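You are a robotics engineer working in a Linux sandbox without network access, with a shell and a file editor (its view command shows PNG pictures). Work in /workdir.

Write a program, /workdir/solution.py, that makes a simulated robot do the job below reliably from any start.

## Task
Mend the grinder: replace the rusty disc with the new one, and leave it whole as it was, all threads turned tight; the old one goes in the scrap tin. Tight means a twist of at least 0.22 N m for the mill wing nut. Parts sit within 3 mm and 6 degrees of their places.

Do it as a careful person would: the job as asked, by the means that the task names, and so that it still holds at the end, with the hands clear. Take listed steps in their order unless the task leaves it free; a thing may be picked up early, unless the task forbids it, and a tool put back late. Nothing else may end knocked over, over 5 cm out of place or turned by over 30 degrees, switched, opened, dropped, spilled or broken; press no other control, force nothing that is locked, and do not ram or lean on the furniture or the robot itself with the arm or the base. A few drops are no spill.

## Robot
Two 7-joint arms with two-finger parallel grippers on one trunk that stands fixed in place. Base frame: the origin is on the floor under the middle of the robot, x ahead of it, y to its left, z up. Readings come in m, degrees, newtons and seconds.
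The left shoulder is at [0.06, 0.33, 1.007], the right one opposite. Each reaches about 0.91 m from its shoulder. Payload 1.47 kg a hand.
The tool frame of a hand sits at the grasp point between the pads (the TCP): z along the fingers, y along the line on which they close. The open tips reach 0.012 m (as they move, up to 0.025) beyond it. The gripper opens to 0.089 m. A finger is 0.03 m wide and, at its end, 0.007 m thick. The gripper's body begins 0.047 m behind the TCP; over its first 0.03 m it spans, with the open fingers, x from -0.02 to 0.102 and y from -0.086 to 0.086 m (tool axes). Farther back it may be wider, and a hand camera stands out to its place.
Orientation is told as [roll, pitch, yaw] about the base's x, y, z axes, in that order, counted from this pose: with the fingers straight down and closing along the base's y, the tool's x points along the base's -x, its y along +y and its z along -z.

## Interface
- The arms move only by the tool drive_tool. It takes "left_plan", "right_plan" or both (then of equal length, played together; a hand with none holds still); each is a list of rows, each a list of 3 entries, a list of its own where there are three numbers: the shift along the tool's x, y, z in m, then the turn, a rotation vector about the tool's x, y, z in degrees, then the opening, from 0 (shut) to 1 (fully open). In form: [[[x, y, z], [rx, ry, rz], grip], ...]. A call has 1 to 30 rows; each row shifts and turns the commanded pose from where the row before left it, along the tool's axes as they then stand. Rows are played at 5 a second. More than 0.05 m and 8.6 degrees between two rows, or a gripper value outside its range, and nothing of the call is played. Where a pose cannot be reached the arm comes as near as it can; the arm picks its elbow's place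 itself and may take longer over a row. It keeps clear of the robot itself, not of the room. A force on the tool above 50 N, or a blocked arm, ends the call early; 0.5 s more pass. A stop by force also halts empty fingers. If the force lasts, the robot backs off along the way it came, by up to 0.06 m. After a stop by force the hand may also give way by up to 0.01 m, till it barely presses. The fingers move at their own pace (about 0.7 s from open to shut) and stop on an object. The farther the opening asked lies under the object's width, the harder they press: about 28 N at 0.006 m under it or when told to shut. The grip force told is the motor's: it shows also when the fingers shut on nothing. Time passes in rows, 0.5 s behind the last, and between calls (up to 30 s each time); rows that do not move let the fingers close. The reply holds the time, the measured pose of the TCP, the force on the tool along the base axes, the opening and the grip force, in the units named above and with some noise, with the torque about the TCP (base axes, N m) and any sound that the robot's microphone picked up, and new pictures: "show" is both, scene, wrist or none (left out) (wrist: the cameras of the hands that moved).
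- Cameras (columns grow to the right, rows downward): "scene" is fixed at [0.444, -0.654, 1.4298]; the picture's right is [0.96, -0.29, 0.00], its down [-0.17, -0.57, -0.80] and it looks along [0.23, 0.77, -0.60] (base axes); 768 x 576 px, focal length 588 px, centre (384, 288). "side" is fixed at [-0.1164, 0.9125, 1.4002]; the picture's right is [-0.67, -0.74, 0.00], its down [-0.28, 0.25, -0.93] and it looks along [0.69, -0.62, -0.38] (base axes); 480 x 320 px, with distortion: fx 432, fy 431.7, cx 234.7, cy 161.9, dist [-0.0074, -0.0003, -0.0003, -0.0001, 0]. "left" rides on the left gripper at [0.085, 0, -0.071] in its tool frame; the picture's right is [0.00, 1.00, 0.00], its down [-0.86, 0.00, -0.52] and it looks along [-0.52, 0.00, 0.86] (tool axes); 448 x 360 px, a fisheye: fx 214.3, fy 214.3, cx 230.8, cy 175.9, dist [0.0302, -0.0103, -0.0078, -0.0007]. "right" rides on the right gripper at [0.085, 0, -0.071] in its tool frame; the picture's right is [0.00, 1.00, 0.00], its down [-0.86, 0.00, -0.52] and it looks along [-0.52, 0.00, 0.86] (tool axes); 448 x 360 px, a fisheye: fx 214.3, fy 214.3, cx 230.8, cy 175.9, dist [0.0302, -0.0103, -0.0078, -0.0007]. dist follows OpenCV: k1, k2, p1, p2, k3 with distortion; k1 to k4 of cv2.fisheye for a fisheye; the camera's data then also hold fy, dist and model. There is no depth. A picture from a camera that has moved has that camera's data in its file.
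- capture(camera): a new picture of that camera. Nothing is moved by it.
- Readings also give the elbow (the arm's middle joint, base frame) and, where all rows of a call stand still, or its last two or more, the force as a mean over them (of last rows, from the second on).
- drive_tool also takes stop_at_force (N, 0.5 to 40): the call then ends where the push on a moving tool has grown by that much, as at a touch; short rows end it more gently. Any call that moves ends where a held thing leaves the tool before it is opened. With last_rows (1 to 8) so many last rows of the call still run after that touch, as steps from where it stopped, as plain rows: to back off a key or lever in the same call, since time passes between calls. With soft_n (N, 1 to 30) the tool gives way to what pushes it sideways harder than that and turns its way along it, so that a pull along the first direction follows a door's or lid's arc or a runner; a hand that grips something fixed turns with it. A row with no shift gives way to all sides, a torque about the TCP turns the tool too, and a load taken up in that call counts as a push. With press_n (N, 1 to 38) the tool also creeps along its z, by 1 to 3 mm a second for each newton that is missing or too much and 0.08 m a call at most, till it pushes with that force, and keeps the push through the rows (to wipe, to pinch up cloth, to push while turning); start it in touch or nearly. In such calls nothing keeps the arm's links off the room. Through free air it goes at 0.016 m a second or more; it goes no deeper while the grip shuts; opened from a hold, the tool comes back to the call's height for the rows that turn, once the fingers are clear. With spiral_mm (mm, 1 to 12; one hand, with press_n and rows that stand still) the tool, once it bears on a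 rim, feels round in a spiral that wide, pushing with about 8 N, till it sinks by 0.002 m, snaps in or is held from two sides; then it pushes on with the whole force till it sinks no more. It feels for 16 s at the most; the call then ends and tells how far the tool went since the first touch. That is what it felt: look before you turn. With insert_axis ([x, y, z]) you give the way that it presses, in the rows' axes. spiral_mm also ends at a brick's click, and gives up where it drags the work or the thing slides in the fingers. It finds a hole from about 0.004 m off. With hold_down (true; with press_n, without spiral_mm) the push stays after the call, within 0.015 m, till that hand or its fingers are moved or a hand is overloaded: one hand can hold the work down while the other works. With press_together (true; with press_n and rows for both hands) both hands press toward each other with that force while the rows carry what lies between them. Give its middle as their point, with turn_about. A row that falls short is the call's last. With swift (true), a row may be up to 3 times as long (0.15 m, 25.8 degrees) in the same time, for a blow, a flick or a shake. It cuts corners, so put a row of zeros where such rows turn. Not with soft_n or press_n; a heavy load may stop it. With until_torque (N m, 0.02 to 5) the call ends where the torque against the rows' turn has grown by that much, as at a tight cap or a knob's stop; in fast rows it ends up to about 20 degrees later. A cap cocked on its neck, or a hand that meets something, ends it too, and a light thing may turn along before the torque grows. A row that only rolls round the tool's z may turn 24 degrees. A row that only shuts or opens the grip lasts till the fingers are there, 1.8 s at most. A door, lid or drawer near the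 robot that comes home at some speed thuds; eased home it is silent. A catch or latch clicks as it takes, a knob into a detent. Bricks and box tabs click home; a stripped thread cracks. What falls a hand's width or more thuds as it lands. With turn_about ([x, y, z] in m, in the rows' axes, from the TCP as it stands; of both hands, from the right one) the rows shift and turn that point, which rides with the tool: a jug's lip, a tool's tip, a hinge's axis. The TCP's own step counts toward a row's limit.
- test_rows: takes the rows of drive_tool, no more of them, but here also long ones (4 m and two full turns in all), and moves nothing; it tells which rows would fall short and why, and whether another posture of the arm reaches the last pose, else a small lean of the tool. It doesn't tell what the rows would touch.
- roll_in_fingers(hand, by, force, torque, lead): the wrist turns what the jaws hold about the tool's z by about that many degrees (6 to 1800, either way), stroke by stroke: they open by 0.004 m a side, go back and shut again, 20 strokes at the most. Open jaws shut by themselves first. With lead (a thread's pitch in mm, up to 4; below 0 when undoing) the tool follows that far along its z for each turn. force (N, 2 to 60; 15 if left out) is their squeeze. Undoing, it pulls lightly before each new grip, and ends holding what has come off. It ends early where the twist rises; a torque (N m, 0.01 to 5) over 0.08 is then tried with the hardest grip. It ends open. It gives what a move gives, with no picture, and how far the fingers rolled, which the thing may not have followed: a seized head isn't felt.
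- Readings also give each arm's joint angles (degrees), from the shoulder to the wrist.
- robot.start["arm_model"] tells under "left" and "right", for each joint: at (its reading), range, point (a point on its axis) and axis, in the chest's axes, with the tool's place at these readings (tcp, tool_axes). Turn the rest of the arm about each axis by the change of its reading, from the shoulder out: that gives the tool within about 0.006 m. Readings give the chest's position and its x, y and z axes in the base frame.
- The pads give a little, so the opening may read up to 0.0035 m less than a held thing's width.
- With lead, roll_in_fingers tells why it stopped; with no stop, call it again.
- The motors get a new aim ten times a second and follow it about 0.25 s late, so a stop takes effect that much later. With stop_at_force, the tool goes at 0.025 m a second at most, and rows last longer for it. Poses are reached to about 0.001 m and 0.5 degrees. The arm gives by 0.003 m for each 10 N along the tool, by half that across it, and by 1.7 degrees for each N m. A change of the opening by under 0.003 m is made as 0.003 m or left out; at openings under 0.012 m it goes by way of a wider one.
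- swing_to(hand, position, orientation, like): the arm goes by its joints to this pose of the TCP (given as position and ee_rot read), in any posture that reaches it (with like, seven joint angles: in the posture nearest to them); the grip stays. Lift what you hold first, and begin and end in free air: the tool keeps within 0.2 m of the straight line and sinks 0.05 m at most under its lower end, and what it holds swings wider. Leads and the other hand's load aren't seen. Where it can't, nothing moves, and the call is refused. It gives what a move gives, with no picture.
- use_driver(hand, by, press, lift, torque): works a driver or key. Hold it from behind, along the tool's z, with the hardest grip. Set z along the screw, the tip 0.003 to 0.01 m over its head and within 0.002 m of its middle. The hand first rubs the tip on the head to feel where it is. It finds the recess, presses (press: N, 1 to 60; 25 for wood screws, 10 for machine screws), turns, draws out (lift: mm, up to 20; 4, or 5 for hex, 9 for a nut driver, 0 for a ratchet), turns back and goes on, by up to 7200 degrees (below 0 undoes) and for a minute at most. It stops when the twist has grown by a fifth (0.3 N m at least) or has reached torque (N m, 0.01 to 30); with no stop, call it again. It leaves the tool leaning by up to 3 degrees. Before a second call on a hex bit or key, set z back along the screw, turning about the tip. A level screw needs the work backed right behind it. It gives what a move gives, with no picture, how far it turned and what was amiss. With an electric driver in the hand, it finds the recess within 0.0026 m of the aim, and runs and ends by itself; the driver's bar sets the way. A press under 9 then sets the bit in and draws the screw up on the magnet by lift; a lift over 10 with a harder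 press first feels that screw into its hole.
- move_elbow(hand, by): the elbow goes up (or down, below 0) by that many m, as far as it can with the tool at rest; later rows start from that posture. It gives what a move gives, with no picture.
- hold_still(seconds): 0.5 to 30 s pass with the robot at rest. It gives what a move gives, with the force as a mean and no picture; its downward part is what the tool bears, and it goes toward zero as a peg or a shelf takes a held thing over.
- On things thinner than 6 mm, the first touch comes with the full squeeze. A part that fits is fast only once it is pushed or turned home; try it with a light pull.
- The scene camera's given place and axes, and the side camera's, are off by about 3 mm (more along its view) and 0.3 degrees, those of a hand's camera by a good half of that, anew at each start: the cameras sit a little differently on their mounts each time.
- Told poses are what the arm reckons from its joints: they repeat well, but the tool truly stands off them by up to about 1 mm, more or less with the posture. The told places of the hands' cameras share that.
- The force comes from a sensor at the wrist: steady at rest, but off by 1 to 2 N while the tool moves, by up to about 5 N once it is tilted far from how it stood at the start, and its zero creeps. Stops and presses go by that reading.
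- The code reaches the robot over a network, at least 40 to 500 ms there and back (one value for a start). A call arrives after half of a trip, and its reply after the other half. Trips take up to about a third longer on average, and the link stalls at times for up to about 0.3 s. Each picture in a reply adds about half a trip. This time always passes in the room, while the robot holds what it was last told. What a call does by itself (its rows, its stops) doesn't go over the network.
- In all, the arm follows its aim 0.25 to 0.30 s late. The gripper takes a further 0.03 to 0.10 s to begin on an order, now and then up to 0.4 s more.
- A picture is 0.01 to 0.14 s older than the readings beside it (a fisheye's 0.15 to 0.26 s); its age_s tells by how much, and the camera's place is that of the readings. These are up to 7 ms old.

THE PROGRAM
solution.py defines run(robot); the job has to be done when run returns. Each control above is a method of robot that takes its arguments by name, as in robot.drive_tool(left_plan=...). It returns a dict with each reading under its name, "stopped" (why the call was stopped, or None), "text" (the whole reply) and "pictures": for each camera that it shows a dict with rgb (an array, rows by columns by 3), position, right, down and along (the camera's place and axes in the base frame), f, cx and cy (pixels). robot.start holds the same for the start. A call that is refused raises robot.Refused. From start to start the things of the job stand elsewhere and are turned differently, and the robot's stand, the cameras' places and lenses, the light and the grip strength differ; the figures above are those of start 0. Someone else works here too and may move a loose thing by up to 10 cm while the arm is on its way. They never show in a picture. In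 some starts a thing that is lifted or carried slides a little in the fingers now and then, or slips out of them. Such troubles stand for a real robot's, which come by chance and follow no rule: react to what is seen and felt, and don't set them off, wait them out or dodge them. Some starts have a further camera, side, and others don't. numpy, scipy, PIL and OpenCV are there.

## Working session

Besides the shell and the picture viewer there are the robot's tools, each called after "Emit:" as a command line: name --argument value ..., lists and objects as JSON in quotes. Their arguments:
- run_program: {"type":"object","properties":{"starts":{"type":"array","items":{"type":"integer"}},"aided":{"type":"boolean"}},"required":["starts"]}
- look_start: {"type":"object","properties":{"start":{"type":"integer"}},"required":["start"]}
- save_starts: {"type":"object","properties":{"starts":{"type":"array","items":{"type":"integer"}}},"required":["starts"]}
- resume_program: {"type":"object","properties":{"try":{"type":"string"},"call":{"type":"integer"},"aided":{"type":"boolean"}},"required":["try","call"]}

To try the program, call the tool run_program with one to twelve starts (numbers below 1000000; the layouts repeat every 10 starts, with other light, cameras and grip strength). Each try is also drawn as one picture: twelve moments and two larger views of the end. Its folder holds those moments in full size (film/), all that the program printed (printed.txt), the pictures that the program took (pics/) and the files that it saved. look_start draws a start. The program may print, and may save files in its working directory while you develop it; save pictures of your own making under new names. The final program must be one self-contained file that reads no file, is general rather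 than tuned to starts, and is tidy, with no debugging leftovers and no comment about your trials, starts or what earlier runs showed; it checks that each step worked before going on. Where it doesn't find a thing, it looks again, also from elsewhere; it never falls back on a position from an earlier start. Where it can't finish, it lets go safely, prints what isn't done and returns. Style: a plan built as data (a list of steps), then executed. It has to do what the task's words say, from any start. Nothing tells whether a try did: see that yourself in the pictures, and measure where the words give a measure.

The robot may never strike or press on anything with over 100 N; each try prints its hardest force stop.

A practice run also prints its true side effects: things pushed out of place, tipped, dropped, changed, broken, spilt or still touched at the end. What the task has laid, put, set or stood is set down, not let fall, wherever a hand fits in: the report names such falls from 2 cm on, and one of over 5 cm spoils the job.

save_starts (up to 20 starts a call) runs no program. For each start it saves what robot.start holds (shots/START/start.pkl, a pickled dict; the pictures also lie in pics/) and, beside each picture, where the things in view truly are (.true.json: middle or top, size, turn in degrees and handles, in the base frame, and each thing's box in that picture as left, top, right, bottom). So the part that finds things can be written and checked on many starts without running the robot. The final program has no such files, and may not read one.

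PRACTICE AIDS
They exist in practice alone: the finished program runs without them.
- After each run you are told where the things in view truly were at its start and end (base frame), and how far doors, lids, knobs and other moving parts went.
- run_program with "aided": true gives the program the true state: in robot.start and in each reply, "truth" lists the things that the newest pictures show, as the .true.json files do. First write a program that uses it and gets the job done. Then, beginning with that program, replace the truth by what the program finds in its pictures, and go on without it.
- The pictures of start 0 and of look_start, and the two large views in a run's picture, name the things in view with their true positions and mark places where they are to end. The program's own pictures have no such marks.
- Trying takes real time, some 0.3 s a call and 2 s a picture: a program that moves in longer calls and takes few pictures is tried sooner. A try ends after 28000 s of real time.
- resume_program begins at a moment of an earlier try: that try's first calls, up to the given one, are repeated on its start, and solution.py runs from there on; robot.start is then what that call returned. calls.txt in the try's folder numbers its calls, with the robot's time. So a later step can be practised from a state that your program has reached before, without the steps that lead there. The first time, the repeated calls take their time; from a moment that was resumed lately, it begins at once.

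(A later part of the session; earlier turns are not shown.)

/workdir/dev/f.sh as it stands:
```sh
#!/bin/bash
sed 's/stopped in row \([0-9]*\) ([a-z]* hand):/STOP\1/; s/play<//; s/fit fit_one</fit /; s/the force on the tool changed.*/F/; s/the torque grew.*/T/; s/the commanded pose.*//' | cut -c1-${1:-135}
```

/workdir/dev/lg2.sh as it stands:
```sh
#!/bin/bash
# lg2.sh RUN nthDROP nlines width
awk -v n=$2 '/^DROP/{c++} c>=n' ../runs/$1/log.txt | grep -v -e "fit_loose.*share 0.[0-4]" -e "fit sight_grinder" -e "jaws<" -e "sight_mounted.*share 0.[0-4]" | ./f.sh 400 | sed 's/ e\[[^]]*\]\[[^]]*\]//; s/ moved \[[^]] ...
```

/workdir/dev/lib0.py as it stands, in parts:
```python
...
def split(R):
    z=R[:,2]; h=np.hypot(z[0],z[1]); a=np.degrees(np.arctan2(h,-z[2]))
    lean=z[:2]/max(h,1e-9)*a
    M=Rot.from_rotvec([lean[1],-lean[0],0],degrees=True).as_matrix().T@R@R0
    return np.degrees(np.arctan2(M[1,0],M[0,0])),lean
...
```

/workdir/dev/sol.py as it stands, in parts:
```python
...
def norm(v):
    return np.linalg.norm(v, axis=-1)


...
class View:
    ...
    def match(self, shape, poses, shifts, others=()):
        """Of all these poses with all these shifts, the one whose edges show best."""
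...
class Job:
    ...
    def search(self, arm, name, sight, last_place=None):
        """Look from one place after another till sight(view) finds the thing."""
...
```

```bash
cd /workdir/dev; python - <<'E'
import glob,re,numpy as np
np.set_printoptions(suppress=True,precision=1,linewidth=200)
out=[]
for f in sorted(glob.glob('../runs/01[239]_*/log.txt')):
    L=[l for l in open(f) if re.match(r'\d+ \d+s',l)]
    for a,b in zip(L,L[1:]):
        if 'feel<unscrew' in b and 'stop' in b:
            P=lambda l:np.array(re.search(r'n\d+ \[([^\]]*)\]',l).group(1).split(),float);F=lambda l:np.array(re.search(r'F\[([^\]]*)\]',l).group(1).split(),float)
            out.append((f[8:19],round(P(b)[2]-P(a)[2],1),round(float(np.linalg.norm(F(a)[:2])),1),F(b)[2],re.search(r'row (\d+)',b).group(1)))
R=np.array([o[1] for o in out]);print(len(R),np.percentile(R,[0,5,25,50,75,90,95,99,100]))
print([tuple(map(str,o)) for o in out if o[1]>1.3])
E
grep -m1 -A0 "feel<unscrew.*stop" ../runs/019_start83/log.txt | cut -c1-330; ./lg2.sh 019_start83 1 90 | grep -v "fit " | sed -n 30,48p; grep -c "stroke<unscrew" ../runs/019_start8[04]/log.txt
```

```text
191 [-0.1  0.   0.   0.   1.4  2.2  2.5  3.1  3.3]
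[('012_start41', '1.5', '2.2', '0.2', '4'), ('012_start41', '2.2', '3.1', '0.4', '5'), ('012_start41', '2.2', '3.7', '0.3', '5'), ('012_start41', '1.4', '3.5', '0.1', '4'), ('012_start41', '2.6', '2.5', '0.2', '5'), ('012_start42', '2.2', '3.4', '0.1', '5'), ('012_start42', '1.6', '3.7', '-0.3', '4'), ('012_start42', '1.6', '2.7', '0.1', '5'), ('012_start43', '2.2', '2.4', '-0.4', '5'), ('012_start44', '1.6', '3.0', '0.2', '5'), ('012_start44', '2.3', '3.2', '0.1', '5'), ('012_start44', '1.9', '3.6', '1.0', '4'), ('012_start44', '2.1', '2.9', '1.0', '5'), ('012_start44', '2.6', '2.6', '-0.3', '5'), ('012_start45', '1.7', '3.1', '-0.2', '5'), ('012_start48', '1.5', '3.4', '0.0', '4'), ('012_start49', '3.1', '2.3', '0.2', '5'), ('013_start44', '2.3', '2.8', '1.0', '5'), ('013_start44', '2.6', '3.0', '0.2', '5'), ('013_start46', '1.8', '2.7', '-0.1', '4'), ('013_start47', '2.1', '3.4', '-0.2', '5'), ('013_start47', '1.9', '2.4', '0.3', '5'), ('013_start47', '1.9', '2.8', '-0.5', '4'), ('013_start47', '3.0', '2.4', '0.5', '5'), ('013_start47', '1.8', '1.7', '0.1', '5'), ('013_start50', '1.4', '3.0', '0.2', '4'), ('013_start50', '1.8', '2.5', '0.1', '4'), ('013_start51', '1.8', '3.6', '-0.2', '4'), ('013_start51', '1.9', '2.6', '-0.2', '5'), ('013_start53', '2.1', '2.7', '0.7', '5'), ('013_start53', '3.3', '2.6', '0.2', '5'), ('013_start55', '1.5', '2.4', '1.0', '4'), ('013_start55', '1.7', '3.5', '1.3', '5'), ('013_start58', '1.9', '2.3', '0.2', '5'), ('013_start58', '2.2', '2.8', '0.8', '4'), ('013_start58', '2.0', '3.1', '1.1', '5'), ('013_start58', '2.1', '3.2', '0.5', '5'), ('013_start59', '2.2', '2.6', '0.5', '5'), ('013_start59', '2.7', '2.4', '0.2', '5'), ('013_start59', '2.2', '2.6', '-0.7', '5'), ('013_start59', '2.3', '3.5', '0.3', '5'), ('019_start83', '2.3', '4.4',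 '-0.3', '5'), ('019_start83', '2.4', '3.4', '-0.1', '5'), ('019_start83', '1.9', '3.2', '0.0', '5'), ('019_start85', '1.9', '2.7', '-0.2', '5'), ('019_start85', '1.8', '2.5', '0.2', '5'), ('019_start88', '3.2', '3.2', '0.4', '5'), ('019_start88', '2.6', '3.3', '0.6', '5'), ('019_start88', '2.5', '0.6', '0.4', '4'), ('019_start89', '1.9', '2.1', '-0.1', '4')]
68 147s l play<feel<unscrew n5 [663.9 249.5 889.7] y296 e[0.3 -0.6 -4.6][-0.2 0.4 -0.0] F[-0.4 -0.2 0.1] T0.04 w15.9 stopped in row 3 (left hand): the force on the tool changed by as much as was asked; the commanded pose now lies on the row's line, as far along as th
129 270s l go<stroke n11 [663.3 247.1 893.5] y123 F[-0.1 -0.1 -0.2] w50.0 
131 275s l stroke<unscrew n9 [664.8 244.1 894.6] y303 F[1.9 -4.2 0.0] w15.9 
132 276s l feel<unscrew n5 [664.8 244.7 895.9] y304 F[1.5 -2.6 -1.2] w15.9 STOP3 F
134 281s l go<stroke n11 [662.7 250.0 893.8] y123 F[-0.2 0.0 -0.3] w50.0 
136 285s l stroke<unscrew n9 [665.7 242.3 896.8] y303 F[4.6 -4.8 -1.2] w15.9 
137 287s l feel<unscrew n5 [665.9 242.2 897.2] y303 F[-0.1 -0.1 -0.2] w15.9 STOP4 F
139 292s l go<stroke n11 [664.4 246.8 894.9] y123 F[-0.1 -0.2 -0.1] w50.0 
141 296s l stroke<unscrew n9 [664.6 245.6 896.3] y303 F[0.5 -3.0 -0.1] w15.9 
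142 298s l feel<unscrew n5 [664.6 245.9 897.2] y303 F[-0.5 -1.4 -0.4] w15.9 STOP4 F
144 302s l go<stroke n11 [664.1 246.8 895.7] y122 F[-0.2 0.0 -0.2] w50.0 
146 307s l stroke<unscrew n9 [664.9 245.3 897.1] y303 F[0.0 -4.3 -0.2] w15.9 
147 308s l feel<unscrew n5 [664.8 245.9 898.3] y303 F[1.0 -2.8 -1.2] w15.9 STOP4 F
149 313s l go<stroke n11 [664.3 246.9 896.5] y122 F[-0.4 0.0 -0.1] w50.0 
151 317s l stroke<unscrew n9 [664.9 245.4 897.7] y303 F[0.2 -3.4 -0.1] w15.9 
152 319s l feel<unscrew n5 [664.8 245.9 899.0] y303 F[1.0 -2.6 -1.2] w15.9 STOP4 F
154 324s l go<stroke n11 [664.1 247.0 897.2] y122 F[-0.2 -0.1 -0.1] w50.0 
156 328s l stroke<unscrew n9 [664.8 245.6 898.2] y303 F[1.5 -2.8 0.1] w15.9 
157 330s l feel<unscrew n5 [664.6 245.3 900.1] y303 F[0.5 -1.0 0.0] w15.9 STOP5 F
159 335s l go<stroke n11 [664.3 246.3 897.4] y122 F[-0.3 -0.1 -0.3] w50.0 
../runs/019_start80/log.txt:30
../runs/019_start84/log.txt:29
```

```bash
cd /workdir/dev; ls; wc -l src/*.py; cat build.sh; cat src/a.py
```

```text
build.sh
cam.py
dims.json
dv.py
dv2.py
e1.py
e2.py
e3.py
e4.py
e5.py
e6.py
e7.py
e8.py
ed.py
f.sh
hooks.py
last.sh
lg.sh
lg2.sh
lib0.py
m.png
m2.png
mont.py
res.py
sheet.py
sheet0.png
sheet1.png
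sol.py
src
src_v1
src_v2
src_v3
t1.py
t10.py
t11.py
t12.py
t13.py
t14.py
t15.py
t16.py
t2.py
t3.py
t4.py
t5.py
t6.py
t7.py
t8.py
t9.py
tune.py
v1.py
v2.py
v3.py
v4.py
v5.py
v6.py
vis.py
x_drop.py
x_drop2.py
x_e1.py
x_res.py
z.png
   80 src/a.py
  167 src/b.py
  211 src/c.py
  135 src/d.py
  842 src/e.py
 1435 total
#!/bin/bash
# build.sh [extra files...]  (no argument "final": with the dev hooks)
cd /workdir/dev; cat src/a.py src/b.py src/c.py src/d.py src/e.py > sol.py
if [ "$1" = final ]; then cp sol.py ../solution.py; else cat sol.py hooks.py "$@" > ../solution.py; fi
python -m py_compile ../solution.py && wc -l sol.py
"""Mend the corn grinder: swap its rusty disc for the new one and put the old one in the scrap tin.

Things are found by their colour in the hand cameras, then measured by fitting models of their edges.
The job is the list PLAN at the end of this file. Lengths are in m (shapes in mm), angles in degrees.
"""
from contextlib import suppress
from dataclasses import dataclass
from itertools import product
from operator import itemgetter

import cv2
import numpy as np
from scipy.spatial import cKDTree
from scipy.spatial.transform import Rotation

MM = 0.001
UP = np.array([0.0, 0.0, 1.0])


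class Setback(Exception):
    """A step didn't work this time."""


# ---------------------------------------------------------------- geometry

def turn(rotvec):
    return Rotation.from_rotvec(np.asarray(rotvec, float), degrees=True).as_matrix()


def norm(v):
    return np.linalg.norm(v, axis=-1)


def unit(v):
    return v / np.maximum(norm(v), 1e-12)[..., None]


def bearing(v):
    return float(np.degrees(np.arctan2(v[1], v[0])))


def wrap(angle, period=360.0):
    return (angle + period / 2) % period - period / 2


def grid(radius, step):
    """Level offsets that fill a circle."""
    line = step * np.arange(-int(radius / step), int(radius / step) + 1)
    offsets = np.stack(np.meshgrid(line, line, 0.0), -1).reshape(-1, 3)
    return offsets[norm(offsets) <= radius]


class Pose:
    """A rigid placement; a * b puts b into a's frame."""

    def __init__(self, p=(0, 0, 0), R=None, yaw=0.0):
        self.p = np.array(p, float)
        self.R = turn([0, 0, yaw]) if R is None else R

    def __mul__(self, other):
        return Pose(self.put(other.p), self.R @ other.R)

    def inverse(self):
        return Pose(-self.R.T @ self.p, self.R.T)

    def put(self, points):
        return np.asarray(points, float) @ self.R.T + self.p

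    def moved(self, shift=(0, 0, 0), rotvec=(0, 0, 0)):
        return Pose(self.p + shift, turn(rotvec) @ self.R)

    @property
    def yaw(self):
        return bearing(self.R[:, 0])

    @property
    def tilt(self):
        return float(np.degrees(np.arccos(np.clip(self.R[2, 2], -1, 1))))
```

```bash
cd /workdir/dev; cat src/b.py; cat src/c.py
```

```text
# ---------------------------------------------------------------- shapes (mm)

def circle(r, z, x=0.0, n=32):
    a = 2 * np.pi * (np.arange(n) + 0.5) / n
    return np.stack([x + r * np.cos(a), r * np.sin(a), np.full(n, float(z))], 1)


def hexagon(flats, z):
    return circle(flats / np.sqrt(3), z, n=6)


def rounded(a, b, r, z):
    corners = circle(r, z, n=16)
    return corners + np.sign(corners) * [a - r, b - r, 0]


def box(x0, x1, y0, y1, z0, z1):
    return [np.array([[x0, y0, z], [x1, y0, z], [x1, y1, z], [x0, y1, z]], float) for z in (z0, z1)]


def along(a, b, spacing):
    n = max(1, round(norm(b - a) / spacing))
    return a + np.outer((np.arange(n) + 0.5) / n, b - a)


class Shape:
    """Convex solids, with points on those of their edges that show well in a picture."""

    def __init__(self, spacing=1.5):
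        self.spacing = spacing * MM
        self.solids, self.hulls = [], []
        self.edges = np.zeros((0, 13))  # point, direction, the normals of its two faces, whether a crease counts
        self.points = np.zeros((0, 3))

    def edge(self, a, b, normal1, normal2, crease):
        points = along(a, b, self.spacing)
        rest = np.tile(np.r_[unit(b - a), normal1, normal2, crease], (len(points), 1))
        self.edges = np.vstack([self.edges, np.hstack([points, rest])])

    def solid(self, low, high, show=""):
        """Add the hull of two outlines. show: t, b, s for the contour of top, bottom, sides; T, S for creases too."""
        low, high = low * MM, high * MM
        low2, high2 = np.roll(low, -1, 0), np.roll(high, -1, 0)
        up = unit(high.mean(0) - low.mean(0))
        sides = unit(np.cross(low2 - low, high - low))
        sides *= np.sign(((low - low.mean(0)) * sides).sum(1))[:, None]
        self.solids.append((np.vstack([sides, up, -up]), np.r_[(sides * low).sum(1), up @ high[0], -up @ low[0]]))
        self.hulls.append(np.vstack([low, high]))
        for i, side in enumerate(sides):
            if "t" in show.lower():
                self.edge(high[i], high2[i], side, up, "T" in show)
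            if "b" in show:
                self.edge(low[i], low2[i], side, -up, False)
            if "s" in show.lower():
                self.edge(low[i], high[i], side, sides[i - 1], "S" in show)
        lines = zip([*low, *high, *low], [*low2, *high2, *high])
        points = np.vstack([self.points, low, high, *(along(a, b, 8 * MM) for a, b in lines)])
        self.points = points[np.unique(np.round(points / (6 * MM)), axis=0, return_index=True)[1]]
        return self

    def hole(self, outline):
        """Add the rim of a hole in an upward face."""
        for a, b in zip(outline * MM, np.roll(outline, -1, 0) * MM):
            self.edge(a, b, UP, UP, True)
        return self

    def hides(self, points, eye):
        """Which of the points this shape hides from the eye (both in its own frame)."""
        hidden = np.zeros(len(points), bool)
        for normals, offsets in self.solids:
            start = points @ normals.T - offsets + 0.3 * MM
            slope = (eye - points) @ normals.T
            cross = -start / np.where(slope == 0, 1e-12, slope)
            hidden |= np.where(slope < 0, cross, 0).max(1) < np.where(slope >= 0, cross, 1).min(1)
        return hidden

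    def resting(self, R):
        """The pose in which it touches the level 0, turned like this, with its middle over the origin."""
        points = np.vstack(self.hulls) @ R.T
        low, high = points.min(0), points.max(0)
        return Pose(-np.r_[(low + high)[:2] / 2, low[2]], R)

    def gap(self, points):
        """About how near the points (in its own frame) come to this shape; below 0 inside it."""
        return min((points @ normals.T - offsets).max(1).min() for normals, offsets in self.solids)


STUD_X = 66
STUD_TOP = 142
KNOB_TOP = 152


def body_shape():
    s = Shape()
    s.solid(circle(27, 0), circle(27, 64))
    s.solid(circle(47.9, 64, n=48), circle(47.9, 67.8, n=48), "T")
    s.solid(circle(44, 70, n=48), circle(44, 79, n=48), "T")
    s.solid(hexagon(12, 79), hexagon(12, 105)).solid(hexagon(12, 105), hexagon(9.8, 106), "T")
    s.solid(*box(-70, 70, -12, 12, 58, 68))
    for x in (-STUD_X, STUD_X):
        s.solid(circle(10.7, 68, x), circle(9, 118, x), "Ts")
        s.solid(circle(4.1, 118, x, 24), circle(4.1, STUD_TOP - 1, x, 24), "s")
        s.solid(circle(4.1, STUD_TOP - 1, x, 24), circle(3.1, STUD_TOP, x, 24), "T")
    hopper = [circle(r, y, n=40)[:, [0, 2, 1]] + [0, 0, 36.8] for r, y in ((22.8, 30), (36.7, 97))]
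    s.solid(*hopper, "ts")
    s.solid(*box(-33.5, 33.5, -82.5, -73.7, 0, 55.8), "T")
    s.solid(*box(-11, 11, -124, -27, 0, 20))
    return s.solid(*box(-10.6, 10.6, -131.6, -119.4, 0, 45.7), "T")


def disc_shape():
    s = Shape()
    s.solid(circle(44, 0, n=48), circle(44, 5.3, n=48), "tb").solid(circle(44, 5.3), circle(17, 9))
    return s.solid(hexagon(28, 9), hexagon(28, 21), "TS").hole(hexagon(12.7, 21))


def cup_shape():
    return Shape(1.0).solid(circle(13, 0), circle(13, 13.5), "tbs").solid(circle(13, 13.5), circle(10.8, 16), "t")


def yoke_shape():
    s = Shape()
    s.solid(*box(-79, 79, -12, 12, 0, 7.2), "tbs").solid(circle(11, 8), circle(10, 18))
    s.solid(circle(8.6, 22), circle(8.6, 32.2), "ts").solid(circle(8.6, 32.2), circle(7.2, 34), "t")
    return s.hole(circle(4.5, 7.2, -STUD_X, 24)).hole(circle(4.5, 7.2, STUD_X, 24))


def nut_shape(on_side=False):
    s = Shape(1.0)
    s.solid(circle(8.2, 0), circle(8.6, 11.7), "Tb" if on_side else "Ts").hole(circle(4.2, 11.7, n=24))
    wing = np.array([[8, 0, 2], [13.1, 0, 4.6], [18.5, 0, 11.8], [18.5, 0, 19.8], [16.2, 0, 21.6], [12, 0, 20.8],
                     [8, 0, 13.1]])
    for side in (-1, 1):
        s.solid(wing * [side, 1, 1] - [0, 2, 0], wing * [side, 1, 1] + [0, 2, 0], "T" if on_side else "tbs")
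    if on_side:  # only the upper edges show then, as the rest mirrors the board
        s.edges = s.edges[s.edges[:, 1] > 0]
    return s


def tip_length(width):
    """How far the finger tips stand beyond the TCP at this opening."""
    return MM * np.interp(width / MM, [0, 17, 35, 45, 55, 70, 89], [24.2, 24.9, 24.4, 23.4, 21.8, 18.3, 12.1])


def corner_dip(lean):
    """How much lower a corner of the finger tips gets when the hand leans about the line on which they close."""
    a = np.radians(abs(lean))
    return MM * (15 * np.sin(a) - 24.9 * (1 - np.cos(a)))


def hand_shape(width, whole=False):
    """The gripper as its camera sees it, or the whole of it with that camera and the wrist."""
    s, half, tip = Shape(), width / MM / 2, tip_length(width) / MM
    for side in (-1, 1):
        for x, inner, outer, back, front in ((16, -0.3, 8.5, -45, 0.5), (18, 4, 15, -45, -16), (20, 2, 38, -95, -36)):
            s.solid(*box(-x, x, side * (half + inner), side * (half + outer), tip + back, tip + front))
    s.solid(*box(-21, 40, -half - 42, half + 42, -200, -47)).solid(*box(-46, 40, -46, 46, -200, -77))
    return s.solid(*box(40, 102, -40, 40, -200, -47)).solid(*box(-55, 55, -55, 55, -300, -200)) if whole else s


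BODY, DISC, CUP, YOKE, NUT = body_shape(), disc_shape(), cup_shape(), yoke_shape(), nut_shape()
TIN = Shape(2.5).solid(rounded(75, 65, 11, 19), rounded(75, 65, 11, 22), "t")  # its rim
# The ways in which a part can lie on its side: [(shape to look for, pose)].
ON_SIDE = {NUT: [(nut_shape(True), NUT.resting(turn([90, 0, 0]) @ turn([0, 0, roll]))) for roll in (-18, 18)],
           CUP: [(CUP, CUP.resting(turn([90, 0, 0])))], YOKE: [(YOKE, YOKE.resting(turn([97, 0, 0])))], DISC: []}


# ---------------------------------------------------------------- pictures

# log(red / green) and log(green / blue) of each material, counted from the gripper's white housing.
TINTS = {"wood": (0.20, 0.38), "dark wood": (0.29, 0.38), "tiles": (0.33, 0.55), "red": (0.85, 0.12),
         "rust": (0.44, 0.28), "steel": (0.02, 0.04), "brass": (0.25, 0.80), "blue": (-0.22, -0.19)}


class View:
    """A picture of a hand camera. mount corrects the camera's told place, in the tool's axes (mm, degrees)."""

    def __init__(self, picture, told, tool, width, mount):
        self.picture, self.told, self.tool, self.mount = picture, told, tool, mount
        self.hand = hand_shape(width)
        rgb = picture["rgb"].astype(np.float32)
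        self.size = np.array(rgb.shape[1::-1])
        r, g, b = cv2.split(cv2.GaussianBlur(rgb, (0, 0), 0.6) * np.float32(100 / rgb.mean()))
        self.colour = cv2.merge([(r + g + b) / 6, r - g, g - b])
        tint = -np.diff(np.log(cv2.GaussianBlur(rgb, (0, 0), 1.0) + 6), axis=2)
        middle = self.size[0] // 2
        self.tint = tint - np.median(tint[-22:-4, middle - 35:middle + 35], (0, 1))
        nearest = norm(self.tint[:, :, None] - np.array(list(TINTS.values()))).argmin(2)
        self.materials = {material: nearest == k for k, material in enumerate(TINTS)}

    @property
    def camera(self):
        return self.told.moved(self.tool.R @ self.mount[:3] * MM, self.tool.R @ self.mount[3:])

    def bend(self, angle):
        return angle * np.polyval([*self.picture["dist"][3::-1], 1], np.minimum(angle, 1.3) ** 2)

    def project(self, points):
        camera, pic = self.camera, self.picture
        d = (points - camera.p) @ camera.R
        radius = self.bend(np.arctan2(norm(d[..., :2]), d[..., 2]))
        return unit(d[..., :2]) * radius[..., None] * (pic["f"], pic["fy"]) + (pic["cx"], pic["cy"])

    def on_level(self, pixels, z):
        """Where the rays of these pixels meet the level z."""
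        camera, pic = self.camera, self.picture
        d = (pixels - (pic["cx"], pic["cy"])) / (pic["f"], pic["fy"])
        angles = np.linspace(0, 1.5, 150)
        angle = np.interp(norm(d), self.bend(angles), angles)[:, None]
        rays = np.hstack([unit(d) * np.sin(angle), np.cos(angle)]) @ camera.R.T
        return camera.p + rays * (z - camera.p[2]) / np.minimum(rays[:, 2:], -0.05)

    def inside(self, pixels):
        return ((pixels > 6) & (pixels < self.size - 6)).all(-1) & (norm(pixels - self.size / 2) < self.size[0] / 2)

    @staticmethod
    def sample(image, pixels):
        return cv2.remap(image, pixels.astype(np.float32), None, cv2.INTER_LINEAR, borderMode=cv2.BORDER_REPLICATE)

    def covered_by(self, solids):
        """Mask of the pixels that the solids [(shape, pose)] cover."""
        mask = np.zeros(self.size[::-1], np.uint8)
        for shape, pose in solids:
            for hull in shape.hulls:
                cv2.fillConvexPoly(mask, cv2.convexHull(self.project(pose.put(hull)).round().astype(np.int32)), 1)
        return mask > 0

    def free_of(self, solids):
        """Mask of the pixels that are well clear of the hand and the solids."""
        mask = self.inside(np.indices(self.size).T) & ~self.covered_by([(self.hand, self.tool), *solids])
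        return cv2.erode(mask.astype(np.uint8, order="C"), np.ones((5, 5), np.uint8)) > 0

    def tinted(self, shape, pose, material):
        """The shares of the pixels that have this material's tint, on a shape and in a ring round it."""
        mask = self.covered_by([(shape, pose)]).astype(np.uint8)
        inner, outer = (cv2.dilate(mask, np.ones((k, k), np.uint8)) for k in (5, 13))
        return [(self.materials[material] & area).sum() / max(area.sum(), 1) for area in (mask > 0, outer > inner)]

    def patches(self, material, z, others=(), thin=3, bridge=3):
        """Patches of a material's tint, taken to lie at the level z: [(pose, length, width)], largest first.

        Streaks under thin pixels wide are dropped, and gaps of up to bridge pixels are closed.
        """
        mask = (self.materials[material] & self.free_of(others)).astype(np.uint8)
        mask = cv2.morphologyEx(mask, cv2.MORPH_OPEN, np.ones((thin, thin), np.uint8))
        mask = cv2.morphologyEx(mask, cv2.MORPH_CLOSE, np.ones((bridge, bridge), np.uint8))
        found = []
        outlines = cv2.findContours(mask, cv2.RETR_EXTERNAL, cv2.CHAIN_APPROX_NONE)[0]
        for outline in sorted(outlines, key=cv2.contourArea, reverse=True):
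            if cv2.contourArea(outline) >= 12:
                centre, (a, b), yaw = cv2.minAreaRect(self.on_level(outline[:, 0], z)[:, :2].astype(np.float32))
                found.append((Pose((*centre, z), yaw=yaw if a > b else yaw + 90), max(a, b), min(a, b)))
        return found

    def in_sight(self, points, solids):
        """Which of the points are in the picture, and behind neither the hand nor these solids."""
        seen, eye = self.inside(self.project(points)), self.camera.p
        for shape, pose in ((self.hand, self.tool), *solids):
            back = pose.inverse()
            seen[seen] = ~shape.hides(back.put(points[seen]), back.put(eye))
        return seen

    def edges(self, shape, pose, others=()):
        """The shape's edge points that show here: their indices, and their normals in the picture."""
        e = shape.edges
        sight = pose.inverse().put(self.camera.p) - e[:, :3]
        front1, front2 = (sight * e[:, 6:9]).sum(1) > 0, (sight * e[:, 9:12]).sum(1) > 0
        index = np.flatnonzero((front1 != front2) | (front1 & (e[:, 12] > 0)))
        points = pose.put(e[index, :3])
        tangent = self.project(points + MM * e[index, 3:6] @ pose.R.T) - self.project(points)
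        seen = self.in_sight(points, [(shape, pose), *others]) & (norm(tangent) > 0.12)
        return index[seen], unit(tangent[seen, ::-1] * (1, -1))

    def nearest_edge(self, pixels, normals, reach):
        """The best colour edge within reach (pixels) along each normal: its place and its strength."""
        steps = np.arange(-reach - 1.5, reach + 1.51, 0.5)
        across = pixels[:, None] + steps[:, None] * normals[:, None]
        tangent = (normals[:, ::-1] * (1, -1))[:, None]
        profile = sum(self.sample(self.colour, across + k * tangent) for k in (-1, 0, 1)) / 3
        slope = norm(profile[:, 4:] - profile[:, :-4])
        left, mid, right, steps = slope[:, :-2], slope[:, 1:-1], slope[:, 2:], steps[3:-3]
        worth = np.where((mid >= left) & (mid > right), mid * np.exp(-(steps / reach) ** 2), 0)
        best = (np.arange(len(pixels)), worth.argmax(1))
        peak = np.maximum(2 * mid[best] - left[best] - right[best], 1e-6)
        offset = steps[best[1]] + np.clip(0.25 * (right[best] - left[best]) / peak, -0.25, 0.25)
        return pixels + offset[:, None] * normals, np.where(worth[best] > 0, mid[best], 0)

    def match(self, shape, poses, shifts, others=()):
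        """Of all these poses with all these shifts, the one whose edges show best."""
        best, best_score = poses[0], 0.0
        for pose in poses:
            index, normals = self.edges(shape, pose, others)
            if len(index) >= 10:
                stride = 1 + len(index) // 160
                index, normals = index[::stride], normals[::stride]
                pixels = self.project(pose.put(shape.edges[index, :3]) + shifts[:, None])
                slope = norm(self.sample(self.colour, pixels + normals) - self.sample(self.colour, pixels - normals))
                scores = (slope / (slope + 12)).sum(1) / (len(index) + 8)
                if scores.max() > best_score:
                    best, best_score = pose.moved(shifts[scores.argmax()]), scores.max()
        return best


# How far a fit may move a pose or the camera's mount: x, y, z in mm, then the turns about them; 0 holds it.
LEVEL = (20, 20, 0, 0, 0, 20)
NEAR_LEVEL = (20, 20, 2, 0, 0, 20)
ANY_HEIGHT = (20, 20, 20, 0, 0, 20)
RIGID = (0, 0, 0, 0, 0, 0)
MOUNT_PLAY = (2, 2, 0, 0.2, 0.2, 0.2)


def fit(views, shapes, pose, play=LEVEL, others=(), reaches=(4, 3, 2, 2), mount_play=RIGID, axes=np.eye(3)):
    """Move a pose till the edges of the shapes [(shape, place in that pose)] lie on those in the views.

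    Gives the pose and the share of its edge points that were met. The camera's mount is corrected in place.
    """
    spread = np.array([*play, *mount_play], float)
    free = np.flatnonzero(spread)
    mount, first_mount = views[0].mount, views[0].mount.copy()
    x, share = np.zeros(12), 0.0

    def place(x):
        mount[:] = first_mount + x[6:]
        return pose.moved(axes @ x[:3] * MM, axes @ x[3:6])

    def misfit(x):
        now = place(x)
        return np.concatenate([((v.project(now.put(p)) - goal) * n).sum(1) for v, p, n, goal, _ in found])

    for reach in reaches:
        now, found = place(x), []
        solids = [(shape, now * at) for shape, at in shapes]
        for view in views:
            for k, (shape, at) in enumerate(shapes):
                index, normals = view.edges(*solids[k], [*solids[:k], *solids[k + 1:], *others])
                if len(index):
                    points = at.put(shape.edges[index, :3])
                    goal, strength = view.nearest_edge(view.project(now.put(points)), normals, reach)
                    found.append((view, points, normals, goal, strength))
        if sum(len(f[1]) for f in found) < 15:
            return place(0 * x), 0.0
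        strength = np.concatenate([f[4] for f in found])
        trust = 0.3 * strength ** 2 / (strength ** 2 + 10 ** 2)
        error = misfit(x)
        slopes = np.stack([(misfit(x + 0.05 * np.eye(12)[i]) - error) / 0.05 for i in free], 1)
        step = np.zeros(len(free))
        for _ in range(8):
            weight = trust / (1 + ((error + slopes @ step) / (0.3 * reach)) ** 2) ** 2
            normal = slopes.T @ (weight[:, None] * slopes) + np.diag(spread[free] ** -2.0)
            step = -np.linalg.solve(normal, slopes.T @ (weight * error) + x[free] / spread[free] ** 2)
        x[free] += step
        share = float(np.mean((np.abs(error + slopes @ step) < 1) & (strength > 5)))
    return place(x), share


def fit_one(view, shape, pose, play=LEVEL, others=(), **options):
    return fit([view], [(shape, Pose())], pose, play, others, **options)


def turned(pose, angles):
    return [pose.moved(rotvec=(0, 0, angle)) for angle in angles]


def board_outline(view, grinder, others):
    """The outline of the pale board that the grinder stands on."""
    pixels = np.indices(view.size).T
    distance = norm(view.on_level(pixels.reshape(-1, 2), grinder.p[2]) - grinder.p).reshape(pixels.shape[:2])
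    red, yellow = cv2.split(cv2.GaussianBlur(view.tint, (0, 0), 1.5))
    wood = view.free_of(others) & (yellow > 0.2) & (yellow < 0.55) & (distance < 0.7)
    hue, around = red / np.maximum(yellow, 0.2), wood & (distance < 0.14)
    pale = (wood & (hue < np.median(hue[around]) + 0.1)).astype(np.uint8)
    count, labels = cv2.connectedComponents(cv2.morphologyEx(pale, cv2.MORPH_OPEN, np.ones((9, 9), np.uint8)))
    touching = np.flatnonzero(np.bincount(labels[around], minlength=count)[1:] > 0.01 * around.sum()) + 1
    if not len(touching):
        return None
    return cv2.convexHull(view.on_level(pixels[np.isin(labels, touching)], grinder.p[2])[:, :2].astype(np.float32))
```

```bash
cd /workdir/dev; cat src/d.py
```

```text
# ---------------------------------------------------------------- arms

# A stance is [x, y, z, yaw, lean x, lean y] of a tool. Its yaw runs on past 180; the lean is where the fingers point.
FINGERS_DOWN = np.diag([-1.0, 1.0, -1.0])
FULL_OPENING = 0.089


def stance(p, yaw, lean=(0, 0)):
    return np.array([*p, yaw, *lean], float)


def raised(s, height, yaw=0.0):
    return s + [0, 0, height, yaw, 0, 0]


def pose_of(s):
    return Pose(s[:3], turn([s[5], -s[4], 0]) @ turn([0, 0, s[3]]) @ FINGERS_DOWN)


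def stance_of(pose, near_yaw):
    fingers = pose.R[:, 2]
    lean = unit(fingers[:2]) * np.degrees(np.arctan2(norm(fingers[:2]), -fingers[2]))
    yaw = bearing((turn([-lean[1], lean[0], 0]) @ pose.R @ FINGERS_DOWN)[:, 0])
    return stance(pose.p, near_yaw + wrap(yaw - near_yaw), lean)


def camera_of(picture):
    return Pose(picture["position"], np.stack([picture[k] for k in ("right", "down", "along")], 1))


class Arm:
    """One arm with its gripper and camera. Rows count from the commanded stance, so that is kept as aim."""

    def __init__(self, robot, hand):
        self.robot, self.hand = robot, hand
        self.side = 1 if hand == "left" else -1
        self.shoulder = np.array(robot.start["chest position"]) + (0.06, 0.33 * self.side, 0)
        self.read(robot.start)
        self.aim, self.opening = self.now.copy(), self.width
        self.tool_in_camera = camera_of(robot.start["pictures"][hand]).inverse() * self.tool
        self.mount = np.zeros(6)
        self.load, self.held = None, None  # the part in the jaws, and its pose in the tool's frame

    def read(self, reply):
        def reading(name):
            return np.array(reply[f"{self.hand}_{name}"], float)

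        rotation = Rotation.from_euler("xyz", reading("ee_rot"), degrees=True).as_matrix()
        self.tool = Pose(reading("position"), rotation @ FINGERS_DOWN)
        self.width, self.force, self.twist = float(reading("width")), reading("wrist_force"), reading("wrist_torque")[2]
        roll = self.side * reading("joint angles")[6]
        self.now = stance_of(self.tool, 180 * self.side + roll)
        self.yaw_range = self.now[3] - roll + np.array([-168, 168])

    def look(self):
        picture = self.robot.capture(camera=self.hand)["pictures"][self.hand]
        told = camera_of(picture)
        return View(picture, told, told * self.tool_in_camera, self.width, self.mount)

    def outward(self, p):
        return unit(p[:2] - self.shoulder[:2])

    def easy_yaw(self, p):
        """The yaw at this place that leaves the wrist about in the middle of its range."""
        return 180 * self.side + bearing(self.outward(p))

    def spare_reach(self, s):
        """How much farther out the tool could go, with a margin."""
        wrist = s[:3] - 0.247 * pose_of(s).R[:, 2] - self.shoulder
        return np.sqrt(max(0.6488 ** 2 - wrist[2] ** 2, 0)) + 0.068 - norm(wrist[:2])

    def leaned(self, s, direction=None):
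        """The stance, leaned outward (or that way) just enough to be in reach."""
        step = np.r_[0, 0, 0, 0, self.outward(s) if direction is None else direction]
        return next((s + k * step for k in range(60) if self.spare_reach(s + k * step) >= 0), s + 60 * step)

    def drawn_in(self, s):
        """The stance, moved toward the shoulder just enough to be in reach."""
        return s + np.r_[min(self.spare_reach(s), 0) * self.outward(s), 0, 0, 0, 0]

    def play(self, way, **options):
        """Drive through these stances, one to a row. Tells whether the move was stopped."""
        for first in range(0, len(way), 30):
            rows, last = [], pose_of(self.aim)
            for self.aim in way[first:first + 30]:
                step, last = last.inverse() * pose_of(self.aim), pose_of(self.aim)
                rows.append([step.p.tolist(), Rotation.from_matrix(step.R).as_rotvec(degrees=True).tolist(),
                             min(self.opening / FULL_OPENING, 1.0)])
            reply = self.robot.drive_tool(**{self.hand + "_plan": rows}, **options)
            self.read(reply)
            stopped = bool(reply["stopped"])
            short = norm(self.now[:3] - self.aim[:3]) > 10 * MM or norm(self.now[3:] - self.aim[3:]) > 5
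            if stopped or short or "press_n" in options:
                self.aim = self.now.copy()
            if self.load and self.width < 0.01:
                part, self.load = self.load, None
                part.pose, part.lost = self.tool * self.held, True
                raise Setback(f"the {part.name} slipped out of the fingers")
            if stopped:
                return True
            if short and "press_n" not in options:
                raise Setback(f"the {self.hand} arm fell short of its aim")
        return False

    def line(self, goal, start=None, step=0.035, angle=8.0):
        start = self.aim if start is None else start
        change = goal - start
        count = int(np.ceil(max(norm(change[:3]) / step, norm(change[3:]) / angle, 1e-9)))
        return [start + change * (k + 1) / count for k in range(count)]

    def go(self, *goals):
        """Move through free air by way of these stances: long turns on the spot, and slower on the way down."""
        way = [self.aim]
        for goal in goals:
            if abs(goal[3] - way[-1][3]) > 60:
                way += self.line(raised(way[-1], 0, goal[3] - way[-1][3]), way[-1], angle=22.5)
            way += self.line(goal, way[-1], step=0.018 if way[-1][2] - goal[2] > norm((goal - way[-1])[:2]) else 0.035)
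        if self.play(way[1:] + way[-1:]):
            raise Setback(f"the {self.hand} arm met something on its way")
        miss = self.now - self.aim  # a small one is mostly chance, a large one is not
        self.aim = self.aim + miss * (1.0 if norm(miss[:3]) > 2.5 * MM else 0.4)

    def feel(self, goal, force, step=0.004):
        """Move slowly toward a stance; tells whether a touch ended the move."""
        return self.play(self.line(goal, step=step), stop_at_force=force)

    def jaws(self, opening):
        self.opening = opening
        self.play([self.aim])

    def twist_at_rest(self):
        self.play([self.aim] * 2)
        return self.twist
```

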